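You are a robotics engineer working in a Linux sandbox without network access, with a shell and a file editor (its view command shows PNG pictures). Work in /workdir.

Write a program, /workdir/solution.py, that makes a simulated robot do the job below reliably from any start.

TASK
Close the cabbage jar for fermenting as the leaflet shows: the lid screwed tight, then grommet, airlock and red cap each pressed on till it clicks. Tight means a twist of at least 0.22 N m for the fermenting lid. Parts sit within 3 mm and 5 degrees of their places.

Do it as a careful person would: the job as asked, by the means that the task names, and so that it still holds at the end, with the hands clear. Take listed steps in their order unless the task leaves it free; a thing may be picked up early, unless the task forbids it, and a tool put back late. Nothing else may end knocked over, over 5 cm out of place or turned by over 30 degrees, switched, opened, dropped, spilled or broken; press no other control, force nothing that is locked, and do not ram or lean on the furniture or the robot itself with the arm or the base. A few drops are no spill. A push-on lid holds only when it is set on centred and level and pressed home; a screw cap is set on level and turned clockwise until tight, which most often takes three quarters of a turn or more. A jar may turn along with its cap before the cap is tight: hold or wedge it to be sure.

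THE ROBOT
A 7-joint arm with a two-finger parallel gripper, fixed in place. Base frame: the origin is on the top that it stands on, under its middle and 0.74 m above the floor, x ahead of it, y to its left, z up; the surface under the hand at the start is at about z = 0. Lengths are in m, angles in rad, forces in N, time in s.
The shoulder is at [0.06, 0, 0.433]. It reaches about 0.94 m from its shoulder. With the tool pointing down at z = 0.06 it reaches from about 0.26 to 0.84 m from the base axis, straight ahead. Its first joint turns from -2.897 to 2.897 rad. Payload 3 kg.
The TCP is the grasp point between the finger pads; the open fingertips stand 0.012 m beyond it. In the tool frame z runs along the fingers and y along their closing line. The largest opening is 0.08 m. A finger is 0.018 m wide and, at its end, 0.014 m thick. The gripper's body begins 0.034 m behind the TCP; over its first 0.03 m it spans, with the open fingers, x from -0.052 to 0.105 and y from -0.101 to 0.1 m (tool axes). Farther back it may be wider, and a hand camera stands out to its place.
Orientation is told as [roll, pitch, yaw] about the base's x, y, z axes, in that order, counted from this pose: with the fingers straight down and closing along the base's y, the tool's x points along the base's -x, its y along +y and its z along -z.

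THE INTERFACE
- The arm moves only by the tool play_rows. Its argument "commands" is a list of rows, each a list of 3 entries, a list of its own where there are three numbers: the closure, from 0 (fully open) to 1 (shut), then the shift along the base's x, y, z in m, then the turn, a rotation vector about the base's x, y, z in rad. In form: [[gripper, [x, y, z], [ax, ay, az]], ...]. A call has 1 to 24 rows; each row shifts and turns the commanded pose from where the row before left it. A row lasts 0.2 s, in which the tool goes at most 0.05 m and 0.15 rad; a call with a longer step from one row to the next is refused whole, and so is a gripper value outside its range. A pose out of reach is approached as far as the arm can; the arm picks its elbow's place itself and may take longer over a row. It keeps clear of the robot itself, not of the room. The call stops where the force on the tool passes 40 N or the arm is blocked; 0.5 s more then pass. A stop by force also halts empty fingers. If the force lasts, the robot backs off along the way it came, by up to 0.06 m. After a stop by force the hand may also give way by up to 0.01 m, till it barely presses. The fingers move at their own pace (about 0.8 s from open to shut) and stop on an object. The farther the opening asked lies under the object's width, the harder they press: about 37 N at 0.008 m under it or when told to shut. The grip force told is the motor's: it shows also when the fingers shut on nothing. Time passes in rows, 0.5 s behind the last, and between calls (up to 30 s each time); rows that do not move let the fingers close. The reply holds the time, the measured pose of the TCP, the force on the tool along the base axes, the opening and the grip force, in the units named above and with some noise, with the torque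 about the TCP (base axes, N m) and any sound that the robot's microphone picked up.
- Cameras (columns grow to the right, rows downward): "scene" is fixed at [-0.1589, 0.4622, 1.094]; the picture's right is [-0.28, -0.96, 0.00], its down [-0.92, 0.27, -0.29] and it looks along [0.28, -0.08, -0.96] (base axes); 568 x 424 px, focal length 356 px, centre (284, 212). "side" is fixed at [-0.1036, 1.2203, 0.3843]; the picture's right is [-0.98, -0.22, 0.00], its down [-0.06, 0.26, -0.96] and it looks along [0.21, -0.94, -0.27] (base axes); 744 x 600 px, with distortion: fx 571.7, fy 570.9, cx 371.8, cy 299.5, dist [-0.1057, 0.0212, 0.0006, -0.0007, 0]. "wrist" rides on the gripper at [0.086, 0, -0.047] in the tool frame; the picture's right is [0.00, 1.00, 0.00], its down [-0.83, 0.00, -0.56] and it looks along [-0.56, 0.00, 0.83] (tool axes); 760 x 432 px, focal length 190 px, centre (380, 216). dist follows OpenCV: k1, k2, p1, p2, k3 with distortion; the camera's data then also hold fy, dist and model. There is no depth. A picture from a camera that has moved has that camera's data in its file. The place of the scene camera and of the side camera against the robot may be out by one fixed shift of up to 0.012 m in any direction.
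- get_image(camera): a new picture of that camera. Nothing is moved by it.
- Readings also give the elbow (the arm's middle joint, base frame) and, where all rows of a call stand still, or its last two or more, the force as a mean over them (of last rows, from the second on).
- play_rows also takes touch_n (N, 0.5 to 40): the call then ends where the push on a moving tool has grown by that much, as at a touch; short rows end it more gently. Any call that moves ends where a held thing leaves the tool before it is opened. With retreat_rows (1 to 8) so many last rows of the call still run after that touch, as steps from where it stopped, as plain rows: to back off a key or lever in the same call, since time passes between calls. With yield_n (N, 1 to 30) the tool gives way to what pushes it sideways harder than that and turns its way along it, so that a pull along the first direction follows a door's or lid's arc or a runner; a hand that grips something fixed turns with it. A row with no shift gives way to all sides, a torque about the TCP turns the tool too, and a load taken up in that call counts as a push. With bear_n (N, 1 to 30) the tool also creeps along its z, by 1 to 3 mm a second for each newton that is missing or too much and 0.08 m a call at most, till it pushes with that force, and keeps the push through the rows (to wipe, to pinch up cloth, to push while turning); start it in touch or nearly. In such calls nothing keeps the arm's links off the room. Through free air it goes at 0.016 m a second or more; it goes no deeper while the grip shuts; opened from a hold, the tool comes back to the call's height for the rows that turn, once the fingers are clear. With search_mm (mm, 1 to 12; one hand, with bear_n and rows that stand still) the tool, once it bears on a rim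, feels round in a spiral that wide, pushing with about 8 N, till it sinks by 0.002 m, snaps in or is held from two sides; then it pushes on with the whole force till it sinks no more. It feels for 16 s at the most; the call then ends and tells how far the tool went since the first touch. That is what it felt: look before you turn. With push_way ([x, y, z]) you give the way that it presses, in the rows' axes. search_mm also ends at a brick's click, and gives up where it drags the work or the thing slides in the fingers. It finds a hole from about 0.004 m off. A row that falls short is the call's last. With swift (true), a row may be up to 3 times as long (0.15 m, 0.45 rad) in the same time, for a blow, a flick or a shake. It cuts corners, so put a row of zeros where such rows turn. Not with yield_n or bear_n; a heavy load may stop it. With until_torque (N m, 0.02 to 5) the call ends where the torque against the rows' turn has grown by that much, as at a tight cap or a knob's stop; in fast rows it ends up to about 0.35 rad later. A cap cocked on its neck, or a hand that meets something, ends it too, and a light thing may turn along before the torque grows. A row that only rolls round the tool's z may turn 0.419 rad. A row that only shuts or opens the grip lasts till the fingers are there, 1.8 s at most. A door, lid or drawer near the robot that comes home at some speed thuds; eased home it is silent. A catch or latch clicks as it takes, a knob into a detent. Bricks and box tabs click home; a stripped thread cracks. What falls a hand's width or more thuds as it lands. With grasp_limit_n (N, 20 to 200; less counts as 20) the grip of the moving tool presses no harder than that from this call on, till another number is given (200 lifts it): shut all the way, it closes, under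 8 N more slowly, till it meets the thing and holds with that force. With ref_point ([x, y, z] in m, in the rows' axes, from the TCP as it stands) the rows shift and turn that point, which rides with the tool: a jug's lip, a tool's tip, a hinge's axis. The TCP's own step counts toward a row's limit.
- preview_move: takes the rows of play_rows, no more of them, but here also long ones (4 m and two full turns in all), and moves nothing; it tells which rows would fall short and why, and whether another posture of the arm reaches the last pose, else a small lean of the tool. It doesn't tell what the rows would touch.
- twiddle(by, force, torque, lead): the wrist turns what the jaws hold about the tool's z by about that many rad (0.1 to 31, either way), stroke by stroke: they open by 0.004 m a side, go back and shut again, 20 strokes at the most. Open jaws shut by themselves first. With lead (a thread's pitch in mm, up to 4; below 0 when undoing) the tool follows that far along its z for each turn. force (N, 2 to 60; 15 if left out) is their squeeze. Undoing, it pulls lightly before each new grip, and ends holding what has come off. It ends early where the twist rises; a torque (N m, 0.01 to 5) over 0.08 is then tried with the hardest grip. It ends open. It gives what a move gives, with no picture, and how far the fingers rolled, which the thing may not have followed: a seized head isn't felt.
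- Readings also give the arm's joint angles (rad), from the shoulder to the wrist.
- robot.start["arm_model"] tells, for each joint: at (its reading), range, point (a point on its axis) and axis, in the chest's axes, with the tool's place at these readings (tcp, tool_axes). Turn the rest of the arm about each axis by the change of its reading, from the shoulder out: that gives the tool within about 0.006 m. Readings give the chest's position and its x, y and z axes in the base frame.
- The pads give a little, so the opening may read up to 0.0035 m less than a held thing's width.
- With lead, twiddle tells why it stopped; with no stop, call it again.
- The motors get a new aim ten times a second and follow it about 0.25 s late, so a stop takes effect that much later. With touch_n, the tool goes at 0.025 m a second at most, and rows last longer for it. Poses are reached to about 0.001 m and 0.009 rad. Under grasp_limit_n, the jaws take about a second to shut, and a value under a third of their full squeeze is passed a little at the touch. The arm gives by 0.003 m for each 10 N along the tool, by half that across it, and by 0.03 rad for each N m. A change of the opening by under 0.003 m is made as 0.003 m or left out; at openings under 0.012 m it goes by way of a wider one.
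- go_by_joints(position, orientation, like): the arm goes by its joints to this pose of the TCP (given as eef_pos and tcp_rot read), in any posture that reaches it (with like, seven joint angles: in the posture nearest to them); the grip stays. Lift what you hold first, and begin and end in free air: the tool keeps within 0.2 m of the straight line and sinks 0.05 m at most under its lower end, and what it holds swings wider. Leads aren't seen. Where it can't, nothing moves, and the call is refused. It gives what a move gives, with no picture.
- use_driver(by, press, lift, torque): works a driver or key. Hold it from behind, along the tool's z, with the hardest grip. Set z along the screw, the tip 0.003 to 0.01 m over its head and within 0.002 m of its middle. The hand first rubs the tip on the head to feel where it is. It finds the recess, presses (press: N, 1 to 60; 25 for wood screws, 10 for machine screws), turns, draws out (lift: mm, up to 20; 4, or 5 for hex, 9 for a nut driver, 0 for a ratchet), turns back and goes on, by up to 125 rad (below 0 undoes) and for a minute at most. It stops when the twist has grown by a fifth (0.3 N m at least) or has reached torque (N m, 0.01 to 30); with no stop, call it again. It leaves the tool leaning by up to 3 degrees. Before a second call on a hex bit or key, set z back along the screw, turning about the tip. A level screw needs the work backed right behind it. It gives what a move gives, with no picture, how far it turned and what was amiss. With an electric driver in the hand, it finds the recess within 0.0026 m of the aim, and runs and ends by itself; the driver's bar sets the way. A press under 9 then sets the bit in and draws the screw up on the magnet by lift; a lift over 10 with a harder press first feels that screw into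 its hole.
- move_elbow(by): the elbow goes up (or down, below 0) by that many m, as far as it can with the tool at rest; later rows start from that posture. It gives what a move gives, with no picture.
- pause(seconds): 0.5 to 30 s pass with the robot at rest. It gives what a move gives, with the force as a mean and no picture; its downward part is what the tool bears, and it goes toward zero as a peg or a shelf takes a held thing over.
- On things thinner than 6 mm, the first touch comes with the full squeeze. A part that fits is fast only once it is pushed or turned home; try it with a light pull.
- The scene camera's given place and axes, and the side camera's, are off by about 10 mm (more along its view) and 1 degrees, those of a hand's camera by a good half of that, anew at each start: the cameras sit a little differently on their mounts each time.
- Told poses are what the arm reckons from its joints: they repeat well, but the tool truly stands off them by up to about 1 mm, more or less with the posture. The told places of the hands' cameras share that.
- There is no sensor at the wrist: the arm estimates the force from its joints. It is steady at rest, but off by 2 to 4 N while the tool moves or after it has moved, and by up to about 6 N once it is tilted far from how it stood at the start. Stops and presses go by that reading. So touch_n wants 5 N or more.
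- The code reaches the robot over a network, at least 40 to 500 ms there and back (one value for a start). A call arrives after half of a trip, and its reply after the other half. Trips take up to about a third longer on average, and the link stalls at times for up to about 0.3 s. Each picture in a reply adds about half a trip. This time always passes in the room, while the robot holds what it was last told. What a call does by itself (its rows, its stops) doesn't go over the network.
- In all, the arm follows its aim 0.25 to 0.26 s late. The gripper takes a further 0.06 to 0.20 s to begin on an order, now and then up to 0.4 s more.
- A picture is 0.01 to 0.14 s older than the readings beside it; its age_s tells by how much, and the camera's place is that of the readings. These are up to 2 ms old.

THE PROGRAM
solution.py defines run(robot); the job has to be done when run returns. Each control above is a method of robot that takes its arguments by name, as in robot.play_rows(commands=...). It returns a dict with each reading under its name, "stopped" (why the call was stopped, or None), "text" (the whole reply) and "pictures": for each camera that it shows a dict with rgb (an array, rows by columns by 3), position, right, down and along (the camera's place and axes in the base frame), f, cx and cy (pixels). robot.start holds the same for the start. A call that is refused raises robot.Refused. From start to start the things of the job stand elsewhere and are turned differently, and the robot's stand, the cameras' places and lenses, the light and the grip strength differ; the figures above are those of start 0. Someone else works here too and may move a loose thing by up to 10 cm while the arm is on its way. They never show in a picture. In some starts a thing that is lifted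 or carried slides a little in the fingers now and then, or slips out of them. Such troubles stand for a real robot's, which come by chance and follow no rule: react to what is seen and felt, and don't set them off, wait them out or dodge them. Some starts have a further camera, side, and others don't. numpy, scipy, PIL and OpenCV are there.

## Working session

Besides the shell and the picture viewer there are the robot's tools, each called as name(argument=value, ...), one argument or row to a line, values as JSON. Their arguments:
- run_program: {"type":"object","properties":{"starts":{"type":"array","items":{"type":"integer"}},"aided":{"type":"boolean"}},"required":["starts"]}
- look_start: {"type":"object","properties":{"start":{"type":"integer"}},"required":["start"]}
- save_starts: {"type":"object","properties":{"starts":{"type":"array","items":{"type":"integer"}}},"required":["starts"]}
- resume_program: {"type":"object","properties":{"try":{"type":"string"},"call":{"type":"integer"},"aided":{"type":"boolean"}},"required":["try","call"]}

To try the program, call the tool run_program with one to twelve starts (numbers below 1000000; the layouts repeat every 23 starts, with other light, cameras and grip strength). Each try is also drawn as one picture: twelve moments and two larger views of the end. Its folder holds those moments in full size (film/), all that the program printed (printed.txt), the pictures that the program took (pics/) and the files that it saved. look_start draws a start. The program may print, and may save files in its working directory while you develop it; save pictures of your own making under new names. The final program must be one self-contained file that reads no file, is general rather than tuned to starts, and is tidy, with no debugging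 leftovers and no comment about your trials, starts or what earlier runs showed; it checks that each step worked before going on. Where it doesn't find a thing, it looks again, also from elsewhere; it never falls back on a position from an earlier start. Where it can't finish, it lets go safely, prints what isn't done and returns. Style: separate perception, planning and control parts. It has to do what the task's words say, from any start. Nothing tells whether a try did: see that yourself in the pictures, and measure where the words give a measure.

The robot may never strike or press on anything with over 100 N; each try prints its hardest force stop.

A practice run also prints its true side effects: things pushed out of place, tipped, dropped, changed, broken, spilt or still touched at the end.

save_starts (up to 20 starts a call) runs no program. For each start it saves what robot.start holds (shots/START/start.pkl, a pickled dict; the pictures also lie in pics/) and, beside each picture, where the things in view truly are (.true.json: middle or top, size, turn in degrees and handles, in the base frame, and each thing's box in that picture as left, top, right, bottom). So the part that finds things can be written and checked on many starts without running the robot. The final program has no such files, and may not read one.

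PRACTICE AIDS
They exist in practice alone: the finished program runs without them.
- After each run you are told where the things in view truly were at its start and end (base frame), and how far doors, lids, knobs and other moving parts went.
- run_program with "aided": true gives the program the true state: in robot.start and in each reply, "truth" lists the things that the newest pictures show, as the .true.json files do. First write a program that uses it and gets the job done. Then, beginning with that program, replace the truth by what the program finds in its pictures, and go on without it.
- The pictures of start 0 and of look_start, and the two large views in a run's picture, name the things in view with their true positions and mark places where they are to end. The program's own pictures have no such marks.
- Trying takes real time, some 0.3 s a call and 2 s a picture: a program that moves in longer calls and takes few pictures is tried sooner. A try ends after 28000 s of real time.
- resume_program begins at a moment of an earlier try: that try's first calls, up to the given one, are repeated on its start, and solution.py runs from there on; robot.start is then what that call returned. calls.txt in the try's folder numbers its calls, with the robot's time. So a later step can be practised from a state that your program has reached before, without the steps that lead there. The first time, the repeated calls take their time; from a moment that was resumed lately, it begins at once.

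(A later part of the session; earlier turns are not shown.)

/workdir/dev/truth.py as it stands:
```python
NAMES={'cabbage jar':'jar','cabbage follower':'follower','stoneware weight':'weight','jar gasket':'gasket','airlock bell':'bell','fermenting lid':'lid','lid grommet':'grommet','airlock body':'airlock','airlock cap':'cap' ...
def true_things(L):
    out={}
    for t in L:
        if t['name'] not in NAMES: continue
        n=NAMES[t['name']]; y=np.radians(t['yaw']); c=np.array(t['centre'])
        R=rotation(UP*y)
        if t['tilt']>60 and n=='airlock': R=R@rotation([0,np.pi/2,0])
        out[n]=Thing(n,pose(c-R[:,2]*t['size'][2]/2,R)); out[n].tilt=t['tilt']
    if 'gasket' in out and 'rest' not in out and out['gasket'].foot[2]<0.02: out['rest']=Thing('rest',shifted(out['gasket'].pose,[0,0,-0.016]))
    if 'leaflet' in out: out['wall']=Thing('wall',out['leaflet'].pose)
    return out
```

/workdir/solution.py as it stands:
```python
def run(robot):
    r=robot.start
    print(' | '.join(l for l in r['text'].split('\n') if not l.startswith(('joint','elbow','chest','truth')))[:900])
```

```bash
cd /workdir; ls; ls src dev; wc -l src/*.py; cat dev/mk.sh
```

```text
dev
pics
runs
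shots
solution.py
src
start0
dev:
base.py
cal
cal0.py
cal1.py
cal2.py
d6.npy
e1.py
e2.py
ev.py
ev1.py
f2.py
f3.py
f4.py
f5.py
feas.py
final_a.py
hand.py
leaf.png
lib.py
log.py
m0.png
m1.png
m2.png
m3.png
mk.sh
mont.py
o1.txt
o2.txt
ov.py
par.sh
ph.py
ph2.py
pics.sh
plate.py
press.py
probe_a.py
probe_cap.py
probe_drop.py
probe_fall.py
probe_g.py
probe_hop.py
probe_mend.py
probe_miss.py
probe_pop.py
probe_pry.py
probe_pull.py
probe_screw.py
probe_search.py
probe_tw.py
prof.py
prof2.py
room.py
show.py
show_log.sh
src_029
sub.py
sum.py
summ.py
sv.py
t1.py
t2.py
t3.py
t4.py
t5.py
t6.py
t7.py
t8.py
t9.py
t_flip.py
t_kin.py
t_w.py
truth.py
v.png
v1.png
v2.png

src:
a_geometry.py
a_world.py
b1_view.py
b2_find.py
b3_fit.py
b4_scene.py
c_kin.py
c_plan.py
c_tasks.py
c_views.py
d_arm.py
e_job.py
   97 src/a_geometry.py
  118 src/a_world.py
  120 src/b1_view.py
   92 src/b2_find.py
  147 src/b3_fit.py
  240 src/b4_scene.py
  110 src/c_kin.py
  185 src/c_plan.py
  216 src/c_tasks.py
   44 src/c_views.py
  164 src/d_arm.py
  489 src/e_job.py
 2022 total
#!/bin/bash
# "mk.sh" builds the plain program, "mk.sh log" adds development logging
cd /workdir
if [ "$1" = log ]; then cat src/*.py dev/truth.py dev/log.py $2 > solution.py; else cat src/*.py > solution.py; fi
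python3 -c "import ast;ast.parse(open('solution.py').read())"; wc -l solution.py
```

```bash
cd /workdir; cat src/e_job.py
```

```text
# =============================================================================
# The job
# =============================================================================

class Workplace:
    """The arm, its camera and what they have found on the table."""

    def __init__(self, robot):
        self.arm = Arm(robot)
        self.camera = Camera(robot.start["pictures"]["wrist"], self.arm.tool)
        self.things = {}
        self.planner = Planner(Kinematics(robot.start), self.things)
        self.known_table = []
        self.held = None

    @property
    def load(self):
        """The held part where it is now."""
        return Thing(self.held.name, self.arm.tool @ self.held.pose)

    def hold(self, thing):
        """Books a part as held where it is now."""
        self.held = Thing(thing.name, inverse(self.arm.tool) @ thing.pose)

    def present_hold(self):
        return Hold(inverse(self.held.pose), self.arm.opening)

    def release(self):
        """Books the held part as resting where it is now."""
        if self.held:
            self.things[self.held.name], self.held = self.load, None

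    def go(self, moves):
        """Travels to the entry of the best move that the arm agrees to, and returns that move."""
        for variant, index in enumerate((0, 1, 3, 7, 15, 31) if moves else ()):
            move = moves[index % len(moves)]
            if self.held is None:
                self.arm.open_to(move.opening)
            path = self.planner.route(self.arm.joints, move.entry_joints, self.arm.opening, self.held, variant % 3)
            if path and all(self._follow(posture) for posture in path):
                self.arm.settle(move.entry, within=0.001)
                return move
        raise Setback("the arm finds no way there")

    def _follow(self, posture):
        hops = int(np.ceil(np.abs(posture - self.arm.joints).max() - 0.003))
        return all(self.arm.swing(joints, self.planner.arm.forward(joints)[0])
                   for joints in np.linspace(self.arm.joints, posture, hops + 1)[1:])

    def look(self):
        return View(self.camera, self.arm.picture(), self.arm.opening)

    def look_from(self, stations):
        """A view from each station that the arm gets to."""
        views = []
        for moves in stations:
            with suppress(Setback):
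                self.go(moves)
                views.append(self.look())
        if not views:
            raise Setback("the arm gets to no place to look from")
        return views

    def look_at(self, point, height, yaws):
        return self.look_from(plan_close_views(self.planner, point, height, yaws, 0.08))

    def around(self, *names):
        """What may hide the named things from the camera."""
        things = list(self.things.values()) + ([self.load] if self.held else [])
        return [thing for thing in things if thing.name not in names + ("wall",)]

    def survey(self):
        """Finds everything on the table, looking from further places until nothing is missing."""
        views = self.look_from(plan_panorama(self.planner, bearing_of(self.arm.tool[:3, 3]), 0.08))
        self.things.update(sketch_table(views))
        feet = [thing.foot for thing in self.things.values() if thing.name in TUBES]
        bearing = bearing_of(np.mean(feet, axis=0)) if feet else 0.0
        for aside in (0, -0.6, 0.6):
            views += self.look_from(plan_overview(self.planner, bearing + aside, 0.08))
            if calibrate(views):
                found = read_table(views)
                self.things.clear()
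                self.things.update(found)
                if found.keys() >= LOOKS.keys():
                    break
        if "jar" not in self.things or self.things["jar"].doubt:
            raise Setback("the jar is not found")
        self.known_table = [thing.foot for thing in self.things.values() if thing.name != "wall"]


class Job:
    """Puts the parts on the jar one by one, and retries a step that went wrong."""

    ATTEMPTS = 8

    def __init__(self, robot):
        self.place = Workplace(robot)
        self.arm, self.things, self.planner = self.place.arm, self.place.things, self.place.planner
        self.done = []
        self.pick = None    # the move with which the held part was taken
        self.rested = None  # the held part as it rested then
        self.taken = None   # the held part as it sat in the hand at first
        self.patience = 0   # how many more setbacks its hold is worth
        self.rigour = 1.0   # how much of the usual agreement a picture must show
        self.pad_offsets = [0.0]  # where along the closing line hard parts were seen to be centred

    def assemble(self, name):
        """Brings one part to its place and makes it fast."""
        self.rigour = 1.0
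        for attempt in range(self.ATTEMPTS):
            try:
                if attempt:
                    self.recover(name)
                if self.is_loose_under(name):
                    self.mend_under(name)
                if not self.is_in_place(name):
                    self.fetch(name)
                    self.set_on_jar(name)
                    self.inspect(name)
                if name == "lid":
                    self.screw_lid()
                foot = self.things["follower" if name in INSIDE else "jar"].foot
                self.things[name] = Thing(name, pose([*foot[:2], SEAT[name]]))
                self.press_home(name)
                self.done.append(name)
                return
            except Setback as setback:
                print(f"{name}: {setback}")
        raise Setback(f"the {name} did not get to its place")

    def is_in_place(self, name):
        """Whether a part was last seen level and centred on the jar, and low enough."""
        thing = self.things.get(name)
        return bool(thing) and is_down(thing) and distance_aside(thing, place_on_jar(self.things, name, 0)) < 0.006

    def unseen(self, complaint):
        """A setback by sight; dull pictures may be all that is wrong, so the next ones have to show less."""
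        self.rigour *= 0.6
        return Setback(complaint)

    # --- taking a part ---

    def fetch(self, name):
        """Gets a part into the hand in a hold that suits the jar, by way of a free spot if need be."""
        fetched = False
        for _ in range(4):
            if self.place.held:
                return
            if name not in self.things:
                raise Setback("it is not in sight")
            grips, direct = plan_grips(self.planner, self.things[name], fetched)
            self.patience = 1 if direct else 0
            self.take(name, grips)
            if self.place.held and not direct:
                self.set_down()
                self.find_again(name, self.things[name].middle)
                fetched = True
        if not self.place.held:
            raise Setback("no hold on it suits the jar")

    def take(self, name, grips):
        """Grips a part and lifts it, unless it is seen from close by to lie the other way round."""
        self.pick = move = self.place.go(grips)
        planned, seen = self.things[name], self.confirm_rest(name)
        if planned.axis @ seen.axis < 0:
            return
        self.reach_for(seen.pose @ inverse(planned.pose) @ move.tool @ pose([0, -np.median(self.pad_offsets), 0]))
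        self.arm.grip(move.hold.width, HANDLING[name].squeeze)
        self.place.hold(squared_up(self.things.pop(name), self.arm.tool))
        self.rested, self.taken = self.place.load, self.place.held
        self.check_hold(self.place.look(), freedom_at_rest(self.rested) / 3)
        self.rested = self.place.load
        if name in ("follower", "weight", "lid"):
            self.pad_offsets.append(self.place.held.foot[1])
        for goal in plan_lift(self.planner, self.arm.tool, self.arm.opening, self.place.held):
            if self.arm.line(goal, step=0.005):
                raise Setback("it does not come up")

    def reach_for(self, goal):
        """Brings the open fingers down to a grip; if they touch just short of it, they stay a little higher."""
        self.arm.settle(shifted(goal, UP * PICK_RISE), within=0.001)
        if not self.arm.line(goal, step=0.004, touch_n=8):
            self.arm.settle(goal)
        elif self.arm.tool[2, 3] < goal[2, 3] + 0.004:
            self.arm.lift(0.003)
        else:
            self.planner.bumps.append(goal)
            raise Setback("the hand met something on its way down")

    def confirm_rest(self, name):
        """Measures anew where a part rests, which must be about where it was seen last."""
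        view, rivals, others = self.place.look(), rivals_of(self.things[name]), self.place.around(name)
        if is_measurable(view, rivals[0], others):
            thing, confirmed = best_fit([view], rivals, freedom_at_rest(rivals[0]), others, 0.005)
            if confirmed < 0.3 * self.rigour or min(distance_aside(thing, rival) for rival in rivals) > 0.008:
                raise self.unseen("it is not where it was")
            self.things[name] = thing
        return self.things[name]

    def check_hold(self, view, freedom=None):
        """Measures how the held part sits between the fingers."""
        tool = self.arm.tool
        load = as_gripped(self.place.load, tool, self.arm.opening)
        others = self.place.around(load.name)
        if not self.arm.grips(HANDLING[load.name].width):
            raise Setback("it is not in the hand")
        if not is_measurable(view, load, others):
            return
        freedom = freedom_in_hand(tool, load) if freedom is None else freedom
        seen, confirmed = best_fit([view], [load], freedom, others, 0.006)
        if confirmed < 0.5:
            starts = [load, replace(load, pose=tool @ self.taken.pose)] + rivals_in_hand(tool, load)
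            seen, confirmed = best_fit([view], starts, freedom, others, 0.006)
        if confirmed < 0.25 * self.rigour:
            raise self.unseen("it is not seen between the fingers")
        self.place.hold(seen)

    def set_down(self):
        """Sets the held part down as it rested before: on a free spot, or else where it came from."""
        hold = self.place.present_hold()
        move = self.place.go(plan_set_down(self.planner, self.rested, hold, self.place.known_table) or [self.pick])
        with suppress(Setback):
            self.check_hold(self.place.look())
        slid = move.tool @ (inverse(hold.tool) - self.place.held.pose)
        self.arm.feel_down(shifted(move.tool, UP * (slid[2, 3] - 0.002)))
        self.let_go(move.rise)

    def let_go(self, rise):
        self.place.release()
        self.arm.open_to(self.arm.opening + NARROW_SPARE)
        self.arm.lift(rise)

    # --- putting it on the jar ---

    def set_on_jar(self, name):
        """Carries the held part over its place, aims it by sight, lowers it and lets go."""
        for _ in range(3):
            move = self.place.go(plan_settings(self.planner, name, {self.place.present_hold(): 0.0}))
            self.sight(name)
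            if tilt_of(self.place.load.pose) < 0.07:
                break
        self.arm.settle(self.aim(name, HANDLING[name].let_go + move.rise), within=0.001)
        if self.arm.line(self.aim(name, hover_height(name)), step=0.003, touch_n=7):
            raise Setback("it met something above the jar")
        self.sight(name)
        if HANDLING[name].fall:
            self.lower_over_rim(name)
        else:
            self.lower_to_rest(name)
        self.let_go(move.rise)

    def lower_to_rest(self, name):
        """Lowers the held part by touch; if it meets a rim, a light push and then a search guide it in."""
        level = HANDLING[name].rest
        self.arm.settle(self.aim(name, hover_height(name)))
        if not self.arm.feel_down(self.aim(name, level - 0.006)):
            raise Setback("it found nothing to rest on")
        for search in ({}, {"search_mm": 4}):
            if self.place.load.foot[2] > level + 0.004:
                self.arm.hold(5, bear_n=7, push_way=[0, 0, -1], **search)
        if self.place.load.foot[2] > level + 0.004:
            raise Setback("it caught on an edge")

    def lower_over_rim(self, name):
        """Lowers the held part to where it is let go; if it meets a rim, it tries again a little to one side."""
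        level = HANDLING[name].let_go
        for aside in [np.zeros(3), *circle(0.0015, 0, 6)]:
            self.arm.settle(shifted(self.aim(name, hover_height(name)), aside))
            touched = self.arm.feel_down(shifted(self.aim(name, level), aside))
            if not touched or self.place.load.foot[2] < level + 0.002:
                return
            self.arm.lift(0.005)
        raise Setback("it caught on an edge")

    def sight(self, name):
        """Measures the held part and the jar under it in one picture."""
        view = self.place.look()
        self.check_hold(view)
        if not self.confirm_stack([view], name, 0.2 * self.rigour):
            raise self.unseen("the jar is not where it was")

    def confirm_stack(self, views, name, least):
        """Measures anew where the jar stands, by the topmost things on it that fit tightly; tells if it is there."""
        stack = stacked_before(name)
        marks = ["airlock"] if "airlock" in stack else [mark for mark in ("lid", "grommet") if mark in stack] or ["jar"]
        fitted, confirmed = fit(views, [self.things[mark] for mark in marks], SLIDING / 4,
                                self.place.around(*marks), 0.003, jointly=True)
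        shift = fitted[0].foot - self.things[marks[0]].foot
        if np.fmax.reduce(confirmed) < least or np.linalg.norm(shift) > 0.006:
            return False
        self.shift_stack(name, shift)
        return True

    def shift_stack(self, name, shift):
        """Books the jar and all that is on it before the named part as shifted over the table."""
        for below in stacked_before(name):
            self.things[below] = Thing(below, shifted(self.things[below].pose, shift * (1, 1, 0)))

    def aim(self, name, height):
        """The tool pose, next to the present one, that has the held part upright over its place."""
        load = self.place.load
        levelled = turn_onto(load.axis, UP) if tilt_of(load.pose) > 0.025 else np.eye(3)
        target = pose(place_on_jar(self.things, name, height).foot, levelled @ load.pose[:3, :3])
        return target @ inverse(self.place.held.pose)

    def inspect(self, name):
        """Checks that a part that was let go has come to rest in its place."""
        self.find_on_jar(self.look_at_jar(name), name)
        if not self.is_in_place(name):
            raise Setback("it does not sit right")

    def look_at_jar(self, name):
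        height = max(HANDLING[name].rest + length_of(name), 0.15) + 0.06
        return self.place.look_at(self.things["jar"].foot, height, (-60, 60))

    def find_on_jar(self, views, name):
        """Finds a part about its place on the jar; a lid that is down hides the jar, and so tells where that is."""
        self.things.pop(name, None)
        thing = find_near(views, place_on_jar(self.things, name, HANDLING[name].rest), self.place.around(name))
        if thing:
            self.things[name] = right_way_round(views, thing) if name in HOLLOW and not is_down(thing) else thing
            if name == "lid" and is_down(thing):
                self.shift_stack(name, thing.foot - self.things["jar"].foot)

    # --- making it fast ---

    def screw_lid(self):
        """Turns the lid until the twist rises, tries it once more, and feels whether it has gone all the way down."""
        handling = HANDLING["lid"]
        move = self.place.go(plan_over(self.planner, self.things["lid"], handling.tips, handling.width + SPARE))
        rises = 0
        for turns in range(6):
            if not self.arm.feel_down(shifted(self.arm.tool, UP * (move.tool[2, 3] - 0.014 - self.arm.tool[2, 3]))):
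                raise Setback("the fingers do not find it")
            foot = self.arm.tool[2, 3] - FINGERTIP - TUBES["lid"][0][3]
            self.arm.lift(0.003)
            if rises == 2 or turns == 5:
                break
            rises += self.arm.twist(np.pi if rises else 2 * np.pi)
        if not rises:
            raise Setback("it does not get tight")
        if foot > SEAT["lid"] + 0.004:
            self.arm.twist(-2 * np.pi)
            raise Setback("it has stopped too high")
        self.arm.lift(0.03)

    def press_home(self, name):
        """Presses on the topmost push fit until each one so far has clicked in and none has come out again."""
        fits = [part for part in stacked_before(name) + [name] if part in PRESSED]
        for attempt in range(4):
            if self.arm.catches >= len(fits):
                return
            if self.is_loose_under(name):
                raise Setback("a catch under it has come out")
            top = self.things[fits[-1]]
            if attempt:
                self.reseat(top)
            move = self.place.go(plan_over(self.planner, top, length_of(top.name), PRESSED[top.name]))
            self.arm.settle(shifted(move.tool, UP * 0.012))
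            touched = self.arm.feel_down(shifted(move.tool, -UP * 0.004))
            if self.arm.tool[2, 3] > move.tool[2, 3] + 0.006:
                raise Setback("it stands too high")
            if touched and self.arm.catches < len(fits) and not self.is_loose_under(name):
                self.arm.press(30)
            self.arm.lift(0.03)
        if self.arm.catches < len(fits):
            raise Setback("it did not click")

    def reseat(self, thing):
        """Lifts a part a little and sets it back, so that a catch that has come out can take again."""
        handling = HANDLING[thing.name]
        move = self.place.go(plan_over(self.planner, thing, handling.tips + 0.002, handling.width + NARROW_SPARE))
        if self.arm.line(move.tool, step=0.003, touch_n=7):
            raise Setback("the hand met something on its way down")
        self.arm.grip(handling.width, handling.squeeze)
        self.arm.line(shifted(self.arm.tool, UP * 0.005), step=0.001)
        self.arm.feel_down(shifted(move.tool, UP * 0.001))
        self.let_go(move.rise)

    def is_loose_under(self, name):
        """Whether the last part is due while a catch under it is out; once that part is on, no other one takes."""
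        return name == ORDER[-1] and self.arm.catches < len(PRESSED) - 1

    def mend_under(self, name):
        """Clears a part away from the jar, and presses home what has come loose there."""
        part = self.things.get(name)
        if part and distance_aside(part, self.things["jar"]) < radius_of("jar"):
            self.take(name, plan_grips(self.planner, part, fetched=True)[0])
        if self.place.held:
            self.set_down()
            self.find_again(name, self.things[name].middle)
        self.press_home(stacked_before(name)[-1])

    # --- after a setback ---

    def recover(self, name):
        """Draws the hand back and finds the jar and the part anew; a part that troubles twice is taken anew."""
        self.draw_back()
        self.patience -= 1
        if self.place.held and self.patience < 0:
            self.set_down()
        near = self.things[name].middle if name in self.things else self.arm.tool[:3, 3]
        at_jar = np.linalg.norm((near - self.things["jar"].foot)[:2]) < 0.09
        views = self.find_jar_again(name) if at_jar else []
        if not self.place.held:
            self.things.pop(name, None)
            if at_jar:
                self.find_on_jar(views, name)
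            if name not in self.things:
                self.find_again(name, near)

    def draw_back(self):
        """Frees an empty hand, or keeps hold of a part, and rises."""
        if self.place.held and not self.arm.grips(HANDLING[self.place.held.name].width):
            self.place.release()
        if not self.place.held:
            self.arm.open_to(self.arm.opening + NARROW_SPARE)
        self.arm.lift(np.clip(0.36 - self.arm.tool[2, 3], 0, 0.05))

    def find_jar_again(self, name):
        """Finds the jar by the plainest thing on it, wherever it has been pushed; returns the views."""
        views = self.look_at_jar(name)
        if self.confirm_stack(views, name, 0.2):
            return views
        stack = stacked_before(name) + [name] * (self.place.held is None)
        foot, others = self.things["jar"].foot, self.place.around(*stack)
        for mark in [mark for mark in ("lid", "gasket", "weight", "jar") if mark in stack]:
            stance = [pose(UP * SEAT.get(mark, 0))], SLIDING_AND_SINKING
            found = find(views, mark, Grid(foot, 0.2, 0.003), others, [stance])
            if found:
                self.shift_stack(name, found.foot - foot)
                break
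        return views

    def find_again(self, name, near):
        """Looks for a part from above and then from close by, first around a point and then wherever it may be."""
        self.things.pop(name, None)
        for spot in self.likely_spots(name, near):
            with suppress(Setback):
                views = self.place.look_at(spot, max(spot[2] + 0.1, 0.22), (-80, 0, 80))
                rough = find_fallen(views, name, Grid(spot, 0.17, 0.002), self.things.values())
                if rough:
                    self.things[name] = rough
                    self.look_closer(rough)
            if name in self.things:
                return

    def look_closer(self, rough):
        """Measures a part from close by, and finds out which way round a cap or bell is."""
        name = rough.name
        stations = plan_close_views(self.planner, rough.middle, rough.middle[2] + radius_of(name) + 0.05,
                                    (-80, 0, 80), 0.08)
        if name in HOLLOW and abs(rough.axis[2]) < 0.7:
            stations.append(plan_end_view(self.planner, rough, 0.08))
        views = self.place.look_from(stations)
        grid = Grid(rough.middle, length_of(name) + radius_of(name) + 0.02, 0.001)
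        thing = find_fallen(views, name, grid, self.things.values()) or rough
        self.things[name] = right_way_round(views, thing) if name in HOLLOW else thing

    def likely_spots(self, name, near):
        yield near
        views = self.place.look_from(plan_panorama(self.planner, bearing_of(near), 0.08))
        for thing, _ in locate(views, name, stances_of(name)[-1 if name == "gasket" else 0][0], WHOLE_TABLE,
                               self.place.around(), 3):
            yield thing.middle

    def withdraw(self):
        """Leaves the hand empty and clear of everything."""
        with suppress(Setback):
            self.draw_back()
            if self.place.held:
                self.set_down()
        with suppress(Setback):
            if self.place.held:
                self.arm.feel_down(shifted(self.arm.tool, -UP * self.arm.tool[2, 3]))
                self.let_go(PICK_RISE)
            self.place.go(plan_view(self.planner, bearing_of(self.arm.tool[:3, 3]), 0.4, 0.38, 0, 0, 0.08))


def run(robot):
    job = Job(robot)
    try:
        job.place.survey()
        for name in ORDER:
            job.assemble(name)
        print("The jar is closed.")
    except Setback as setback:
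        print(f"Stopped: {setback}. Not done: {', '.join(name for name in ORDER if name not in job.done)}.")
    job.withdraw()
```

```bash
cd /workdir; cat src/a_geometry.py src/a_world.py src/d_arm.py
```

```text
"""Closes the cabbage jar as its leaflet shows.

Order of assembly: follower, weight, gasket, lid, grommet, airlock, bell, red cap.

Geometry     poses, and the shapes of the things.
Perception   finds things in the hand camera's pictures: roughly by their tint, then exactly by their edges.
Planning     chooses holds, postures and paths that keep clear of everything.
Control      moves the arm, grips, presses and twists.
The job      takes each part to the jar, checks it by sight, touch and sound, and retries what went wrong.

Poses are 4 x 4 matrices in the base frame; lengths are in metres.
"""
from contextlib import suppress
from dataclasses import dataclass, field, replace
from functools import cached_property
from itertools import pairwise, product

import cv2
import numpy as np
from scipy.spatial.transform import Rotation

# =============================================================================
# Geometry
# =============================================================================

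UP = np.array([0.0, 0.0, 1.0])
TOOL_DOWN = np.diag([-1.0, 1.0, -1.0])


def unit(v):
    v = np.asarray(v, float)
    return v / np.maximum(np.linalg.norm(v, axis=-1, keepdims=True), 1e-12)


def rotation(vector):
    return Rotation.from_rotvec(vector).as_matrix()


def rotation_vector(matrix):
    return Rotation.from_matrix(matrix).as_rotvec()


def heading(angle):
    return np.array([np.cos(angle), np.sin(angle), 0.0])


def angle_between(a, b):
    return float(np.arccos(np.clip(unit(a) @ unit(b), -1.0, 1.0)))


def turn_onto(a, b):
    """The smallest rotation that takes direction a to direction b."""
    axis = np.cross(a, b)
    if np.linalg.norm(axis) < 1e-9:
        axis = np.cross(a, [0.3, 0.8, 0.5])
    return rotation(unit(axis) * angle_between(a, b))


def pose(position=(0, 0, 0), axes=None):
    matrix = np.eye(4)
    matrix[:3, 3] = position
    if axes is not None:
        matrix[:3, :3] = axes
    return matrix


def inverse(matrix):
    return pose(-matrix[:3, :3].T @ matrix[:3, 3], matrix[:3, :3].T)


def transform(matrix, points):
    return np.asarray(points) @ matrix[:3, :3].T + matrix[:3, 3]


def shifted(matrix, shift):
    return pose(matrix[:3, 3] + shift, matrix[:3, :3])


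def spun(matrix, angle):
    """A pose turned about its own z axis."""
    return matrix @ pose(axes=rotation(UP * angle))


def pose_gap(a, b):
    """The shift and the turn, in base axes, that lead from pose a to pose b."""
    return b[:3, 3] - a[:3, 3], rotation_vector(b[:3, :3] @ a[:3, :3].T)


def tilt_of(matrix):
    return angle_between(matrix[:3, 2], UP)


def circle(radius, height, count):
    angles = np.arange(count) * 2 * np.pi / count
    return np.c_[radius * np.cos(angles), radius * np.sin(angles), np.full(count, height)]


# Round things as stacked tubes (inner radius, outer radius, bottom, top) along their own z.
TUBES = {
    "jar": [(0.060, 0.0625, 0, 0.150), (0.060, 0.072, 0.126, 0.131), (0, 0.060, 0, 0.092)],
    "follower": [(0, 0.0575, 0, 0.006), (0, 0.008, 0.006, 0.045)],
    "weight": [(0.0088, 0.045, 0.002, 0.013), (0.0088, 0.0193, 0.013, 0.028)],
    "gasket": [(0.065, 0.072, 0.001, 0.0045)],
    "lid": [(0.0083, 0.0697, 0, 0.021), (0.0083, 0.0192, 0.021, 0.0372)],
    "grommet": [(0.005, 0.0078, 0.002, 0.011), (0.005, 0.0125, 0.011, 0.0178)],
    "airlock": [(0, 0.0047, 0, 0.018), (0, 0.0178, 0.018, 0.078)],
    "bell": [(0, 0.0103, 0.0005, 0.035)],
    "cap": [(0, 0.021, 0.001, 0.012)],
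}
# Other things as boxes (lower corner, upper corner) in their own axes; the wall's are the leaflet's.
BOXES = {
    "block": [((-0.060, -0.025, 0), (0.060, 0.025, 0.024))],
    "rest": [((-0.085, -0.050, 0), (0.085, 0.050, 0.004)),
             ((-0.045, -0.070, 0), (-0.035, 0.070, 0.016)),
             ((0.035, -0.070, 0), (0.045, 0.070, 0.016))],
    "leaflet": [((-0.21, -0.0965, 0), (0.21, 0.0965, 0.265))],
    "wall": [((-3, 0.18, -1), (3, 1, 0.6))],
}
# The leaflet's face leans back from the front of its box to a ridge at this y.
LEAFLET_RIDGE = 0.056
# The robot's own stand: plate and foot, then pedestal, column and camera pole as (x, y, tube).
STAND_BOXES = [((-0.195, -0.120, 0.07), (0.146, 0.220, 0.10)), ((-0.095, -0.095, 0.10), (0.10, 0.095, 0.19))]
STAND_TUBES = [(0, 0, (0, 0.12, 0, 0.07)), (0.06, 0, (0, 0.075, 0.1, 0.38)), (-0.16, 0.19, (0, 0.045, 0.1, 1.3))]
SHOULDER_RADIUS = 0.12
# A finger as boxes: half width, inner and outer face from the pad, and extent along the tool's z.
FINGER_BOXES = [(0.0095, -0.001, 0.0145, -0.010, 0.0125), (0.011, 0.002, 0.027, -0.034, -0.008)]

ORDER = ["follower", "weight", "gasket", "lid", "grommet", "airlock", "bell", "cap"]
# Height of each part's lower end over the table once it is in its place.
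SEAT = {"follower": 0.092, "weight": 0.0975, "gasket": 0.130, "lid": 0.134,
        "grommet": 0.162, "airlock": 0.163, "bell": 0.190, "cap": 0.231}
INSIDE = ("follower", "weight")
HOLLOW = ("bell", "cap")
REST_HEIGHT = 0.016
BLOCK_HOLE_FLOOR = 0.006
FARTHEST, EASY_REACH = 1.05, 0.47


def length_of(name):
    return max(tube[3] for tube in TUBES[name])


def radius_of(name):
    return max(tube[1] for tube in TUBES[name])


@dataclass(eq=False)
class Thing:
    """A thing and where it is; its shape counts as wider by the doubt about that."""
    name: str
    pose: np.ndarray
    doubt: float = 0.0
    squash: np.ndarray = field(default_factory=lambda: np.eye(3))  # how a grip deforms it, in its own axes

    @property
    def foot(self):
        return self.pose[:3, 3]

    @property
    def axis(self):
        return self.pose[:3, 2]

    @property
    def middle(self):
        return self.foot + (self.axis * length_of(self.name) / 2 if self.name in TUBES else 0)


def stands_upright(thing):
    return tilt_of(thing.pose) < 0.9


def distance_aside(a, b):
    return float(np.linalg.norm((a.middle - b.middle)[:2]))


def box_corners(box):
    return np.array(np.meshgrid(*np.transpose(box))).reshape(3, -1).T


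def leaflet_face():
    (left, front, _), (right, _, top) = BOXES["leaflet"][0]
    return np.array([[left, front, 0], [right, front, 0], [right, LEAFLET_RIDGE, top], [left, LEAFLET_RIDGE, top]])


def tube_distance(points, tube):
    inner, outer, bottom, top = tube
    radius = np.hypot(points[..., 0], points[..., 1])
    across = np.maximum(radius - outer, inner - radius) if inner else radius - outer
    along = np.maximum(points[..., 2] - top, bottom - points[..., 2])
    return np.hypot(np.maximum(across, 0), np.maximum(along, 0)) + np.minimum(np.maximum(across, along), 0)


def box_distance(points, box):
    beyond = np.maximum(box[0] - points, points - box[1])
    return np.linalg.norm(np.maximum(beyond, 0), axis=-1) + np.minimum(beyond.max(-1), 0)


def thing_distance(points, thing):
    local = transform(inverse(thing.pose), points)
    if thing.name in TUBES:
        distance = np.min([tube_distance(local, tube) for tube in TUBES[thing.name]], axis=0)
    else:
        distance = np.min([box_distance(local, box) for box in BOXES[thing.name]], axis=0)
    if thing.name == "leaflet":
        foot, _, _, ridge = leaflet_face()
        distance = np.maximum(distance, (local - foot) @ unit(np.cross([1, 0, 0], ridge - foot)))
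    return distance - thing.doubt


def stand_distance(points):
    distances = [box_distance(points, box) for box in STAND_BOXES]
    distances += [tube_distance(points - [x, y, 0], tube) for x, y, tube in STAND_TUBES]
    return np.min(distances, axis=0)


# =============================================================================
# Control
# =============================================================================

class Setback(Exception):
    """A step did not go as planned; the job looks again and retries it."""


class Arm:
    """Moves the robot and keeps its newest readings."""

    FULL_OPENING = 0.08
    STILL = np.zeros(3), np.zeros(3)

    def __init__(self, robot):
        self.robot = robot
        self.reply = robot.start
        self.closure = 1 - self.opening / self.FULL_OPENING
        self.catches = 0  # push fits heard to snap in, less those heard to pop out

    @property
    def tool(self):
        return pose(self.reply["eef_pos"], Rotation.from_euler("xyz", self.reply["tcp_rot"]).as_matrix() @ TOOL_DOWN)

    @property
    def joints(self):
        return np.array(self.reply["joint angles"])

    @property
    def opening(self):
        return self.reply["gripper_width"]

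    @property
    def force(self):
        return np.array(self.reply.get("mean force", self.reply["contact_force"]))

    def _listen(self, reply):
        heard = str(reply.get("heard", ""))
        self.catches += heard.count("snap") + heard.count("click") - heard.count("pop")
        return reply

    def _order(self, control, **arguments):
        """Calls one of the robot's moving controls and tells why it was stopped, if it was."""
        try:
            return self._note(control(**arguments))
        except self.robot.Refused as refusal:
            raise Setback(f"the robot refused a move ({refusal})") from refusal

    def _note(self, reply):
        """Keeps a move's readings and tells why it was stopped, if it was."""
        self.reply = self._listen(reply)
        if "left the tool" in (reply["stopped"] or ""):
            raise Setback("it has slipped out of the fingers")
        return reply["stopped"]

    def picture(self):
        """A picture of the hand camera, taken at rest."""
        self.hold(2)
        return self._listen(self.robot.get_image(camera="wrist"))["pictures"]["wrist"]

    # --- moving ---

    def play(self, steps, **options):
        """Plays (shift, turn) steps and tells why they were stopped, if they were."""
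        rows = [[float(np.clip(self.closure, 0, 1)), list(map(float, shift)), list(map(float, turn))]
                for shift, turn in steps]
        for first in range(0, len(rows), 24):
            if self._order(self.robot.play_rows, commands=rows[first:first + 24], **options):
                break
        return self.reply["stopped"]

    def hold(self, rows=1, **options):
        return self.play([self.STILL] * rows, **options)

    def line(self, goal, step=0.01, **options):
        shift, turn = pose_gap(self.tool, goal)
        count = int(max(1, np.ceil(np.linalg.norm(shift) / step), np.ceil(np.linalg.norm(turn) / 0.08)))
        return self.play([(shift / count, turn / count)] * count, **options)

    def is_at(self, goal, within, turned):
        shift, turn = pose_gap(self.tool, goal)
        return np.linalg.norm(shift) < within and np.linalg.norm(turn) < turned

    def settle(self, goal, within=0.0004):
        """Small corrections until the tool stands at the goal."""
        for _ in range(4):
            if self.is_at(goal, within, 0.008):
                return
            if self.line(goal, step=0.006):
                raise Setback("the hand met something")
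        if not self.is_at(goal, 0.003, 0.05):
            raise Setback("the hand does not get there")

    def lift(self, height):
        return self.line(shifted(self.tool, UP * height), step=0.005)

    def feel_down(self, goal):
        """Down to a pose, or until the hand feels something; it goes gently over the last stretch."""
        if self.tool[2, 3] - goal[2, 3] > 0.014 and self.line(shifted(goal, UP * 0.010), step=0.003, touch_n=7):
            return True
        return bool(self.line(goal, step=0.001, touch_n=6))

    def swing(self, joints, tool):
        """Goes joint by joint to a posture with the tool at the given pose; tells whether the arm agreed."""
        angles = Rotation.from_matrix(tool[:3, :3] @ TOOL_DOWN).as_euler("xyz")
        try:
            reply = self.robot.go_by_joints(position=tool[:3, 3].tolist(), orientation=angles.tolist(),
                                            like=np.asarray(joints).tolist())
        except self.robot.Refused:
            return False
        if self._note(reply):
            raise Setback("the arm was stopped on its way")
        return True

    # --- gripping, pressing and twisting ---

    def open_to(self, width):
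        closure = 1 - np.clip(width, 0, self.FULL_OPENING) / self.FULL_OPENING
        if abs(closure - self.closure) > 0.01:
            self.closure = closure
            self.hold()

    def grips(self, width):
        """Whether the pads press on something of about this width."""
        return self.reply["finger_force"] > 1.5 and self.opening > 0.4 * width

    def grip(self, width, squeeze):
        """Shuts to a little under a width, and farther until the pads press."""
        first = min(width, self.opening) - squeeze
        for asked in first - 0.0035 * np.arange(6):
            with suppress(Setback):  # rubber that gives way is reported as lost
                self.open_to(asked)
                self.hold(2)
            if self.reply["finger_force"] > 3:
                break

    def press(self, most):
        """Presses down in small steps until something clicks or the push is at its most, and eases off.

        The arm tends outward under a push, so each step leads inward a little and yields to any side load.
        """
        way = 0.0008 * (-UP - 0.15 * unit(self.tool[:3, 3] * (1, 1, 0)))
        self.hold(3)
        idle, catches, gone = self.force, self.catches, np.zeros(3)
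        for _ in range(24):
            load = self.force - idle
            if self.catches != catches or load[2] > most:
                break
            step = way + 0.0001 * load * (1, 1, 0)
            if self.play([(step, np.zeros(3))] + [self.STILL] * 2):
                return
            gone += step
        for _ in range(2):
            self.play([(-gone / 6, np.zeros(3))] * 3)

    def twist(self, angle, torque=0.36):
        """Turns a screw cap clockwise, or back, stroke by stroke; tells whether the twist rose to the torque."""
        stopped = self._order(self.robot.twiddle, by=angle, force=15, torque=torque, lead=float(np.copysign(4, angle)))
        self.closure = 1 - self.opening / self.FULL_OPENING
        if self.reply["finger_force"] > 1.5:
            self.open_to(self.opening + SPARE)
        return "rose to the torque" in (stopped or "")
```

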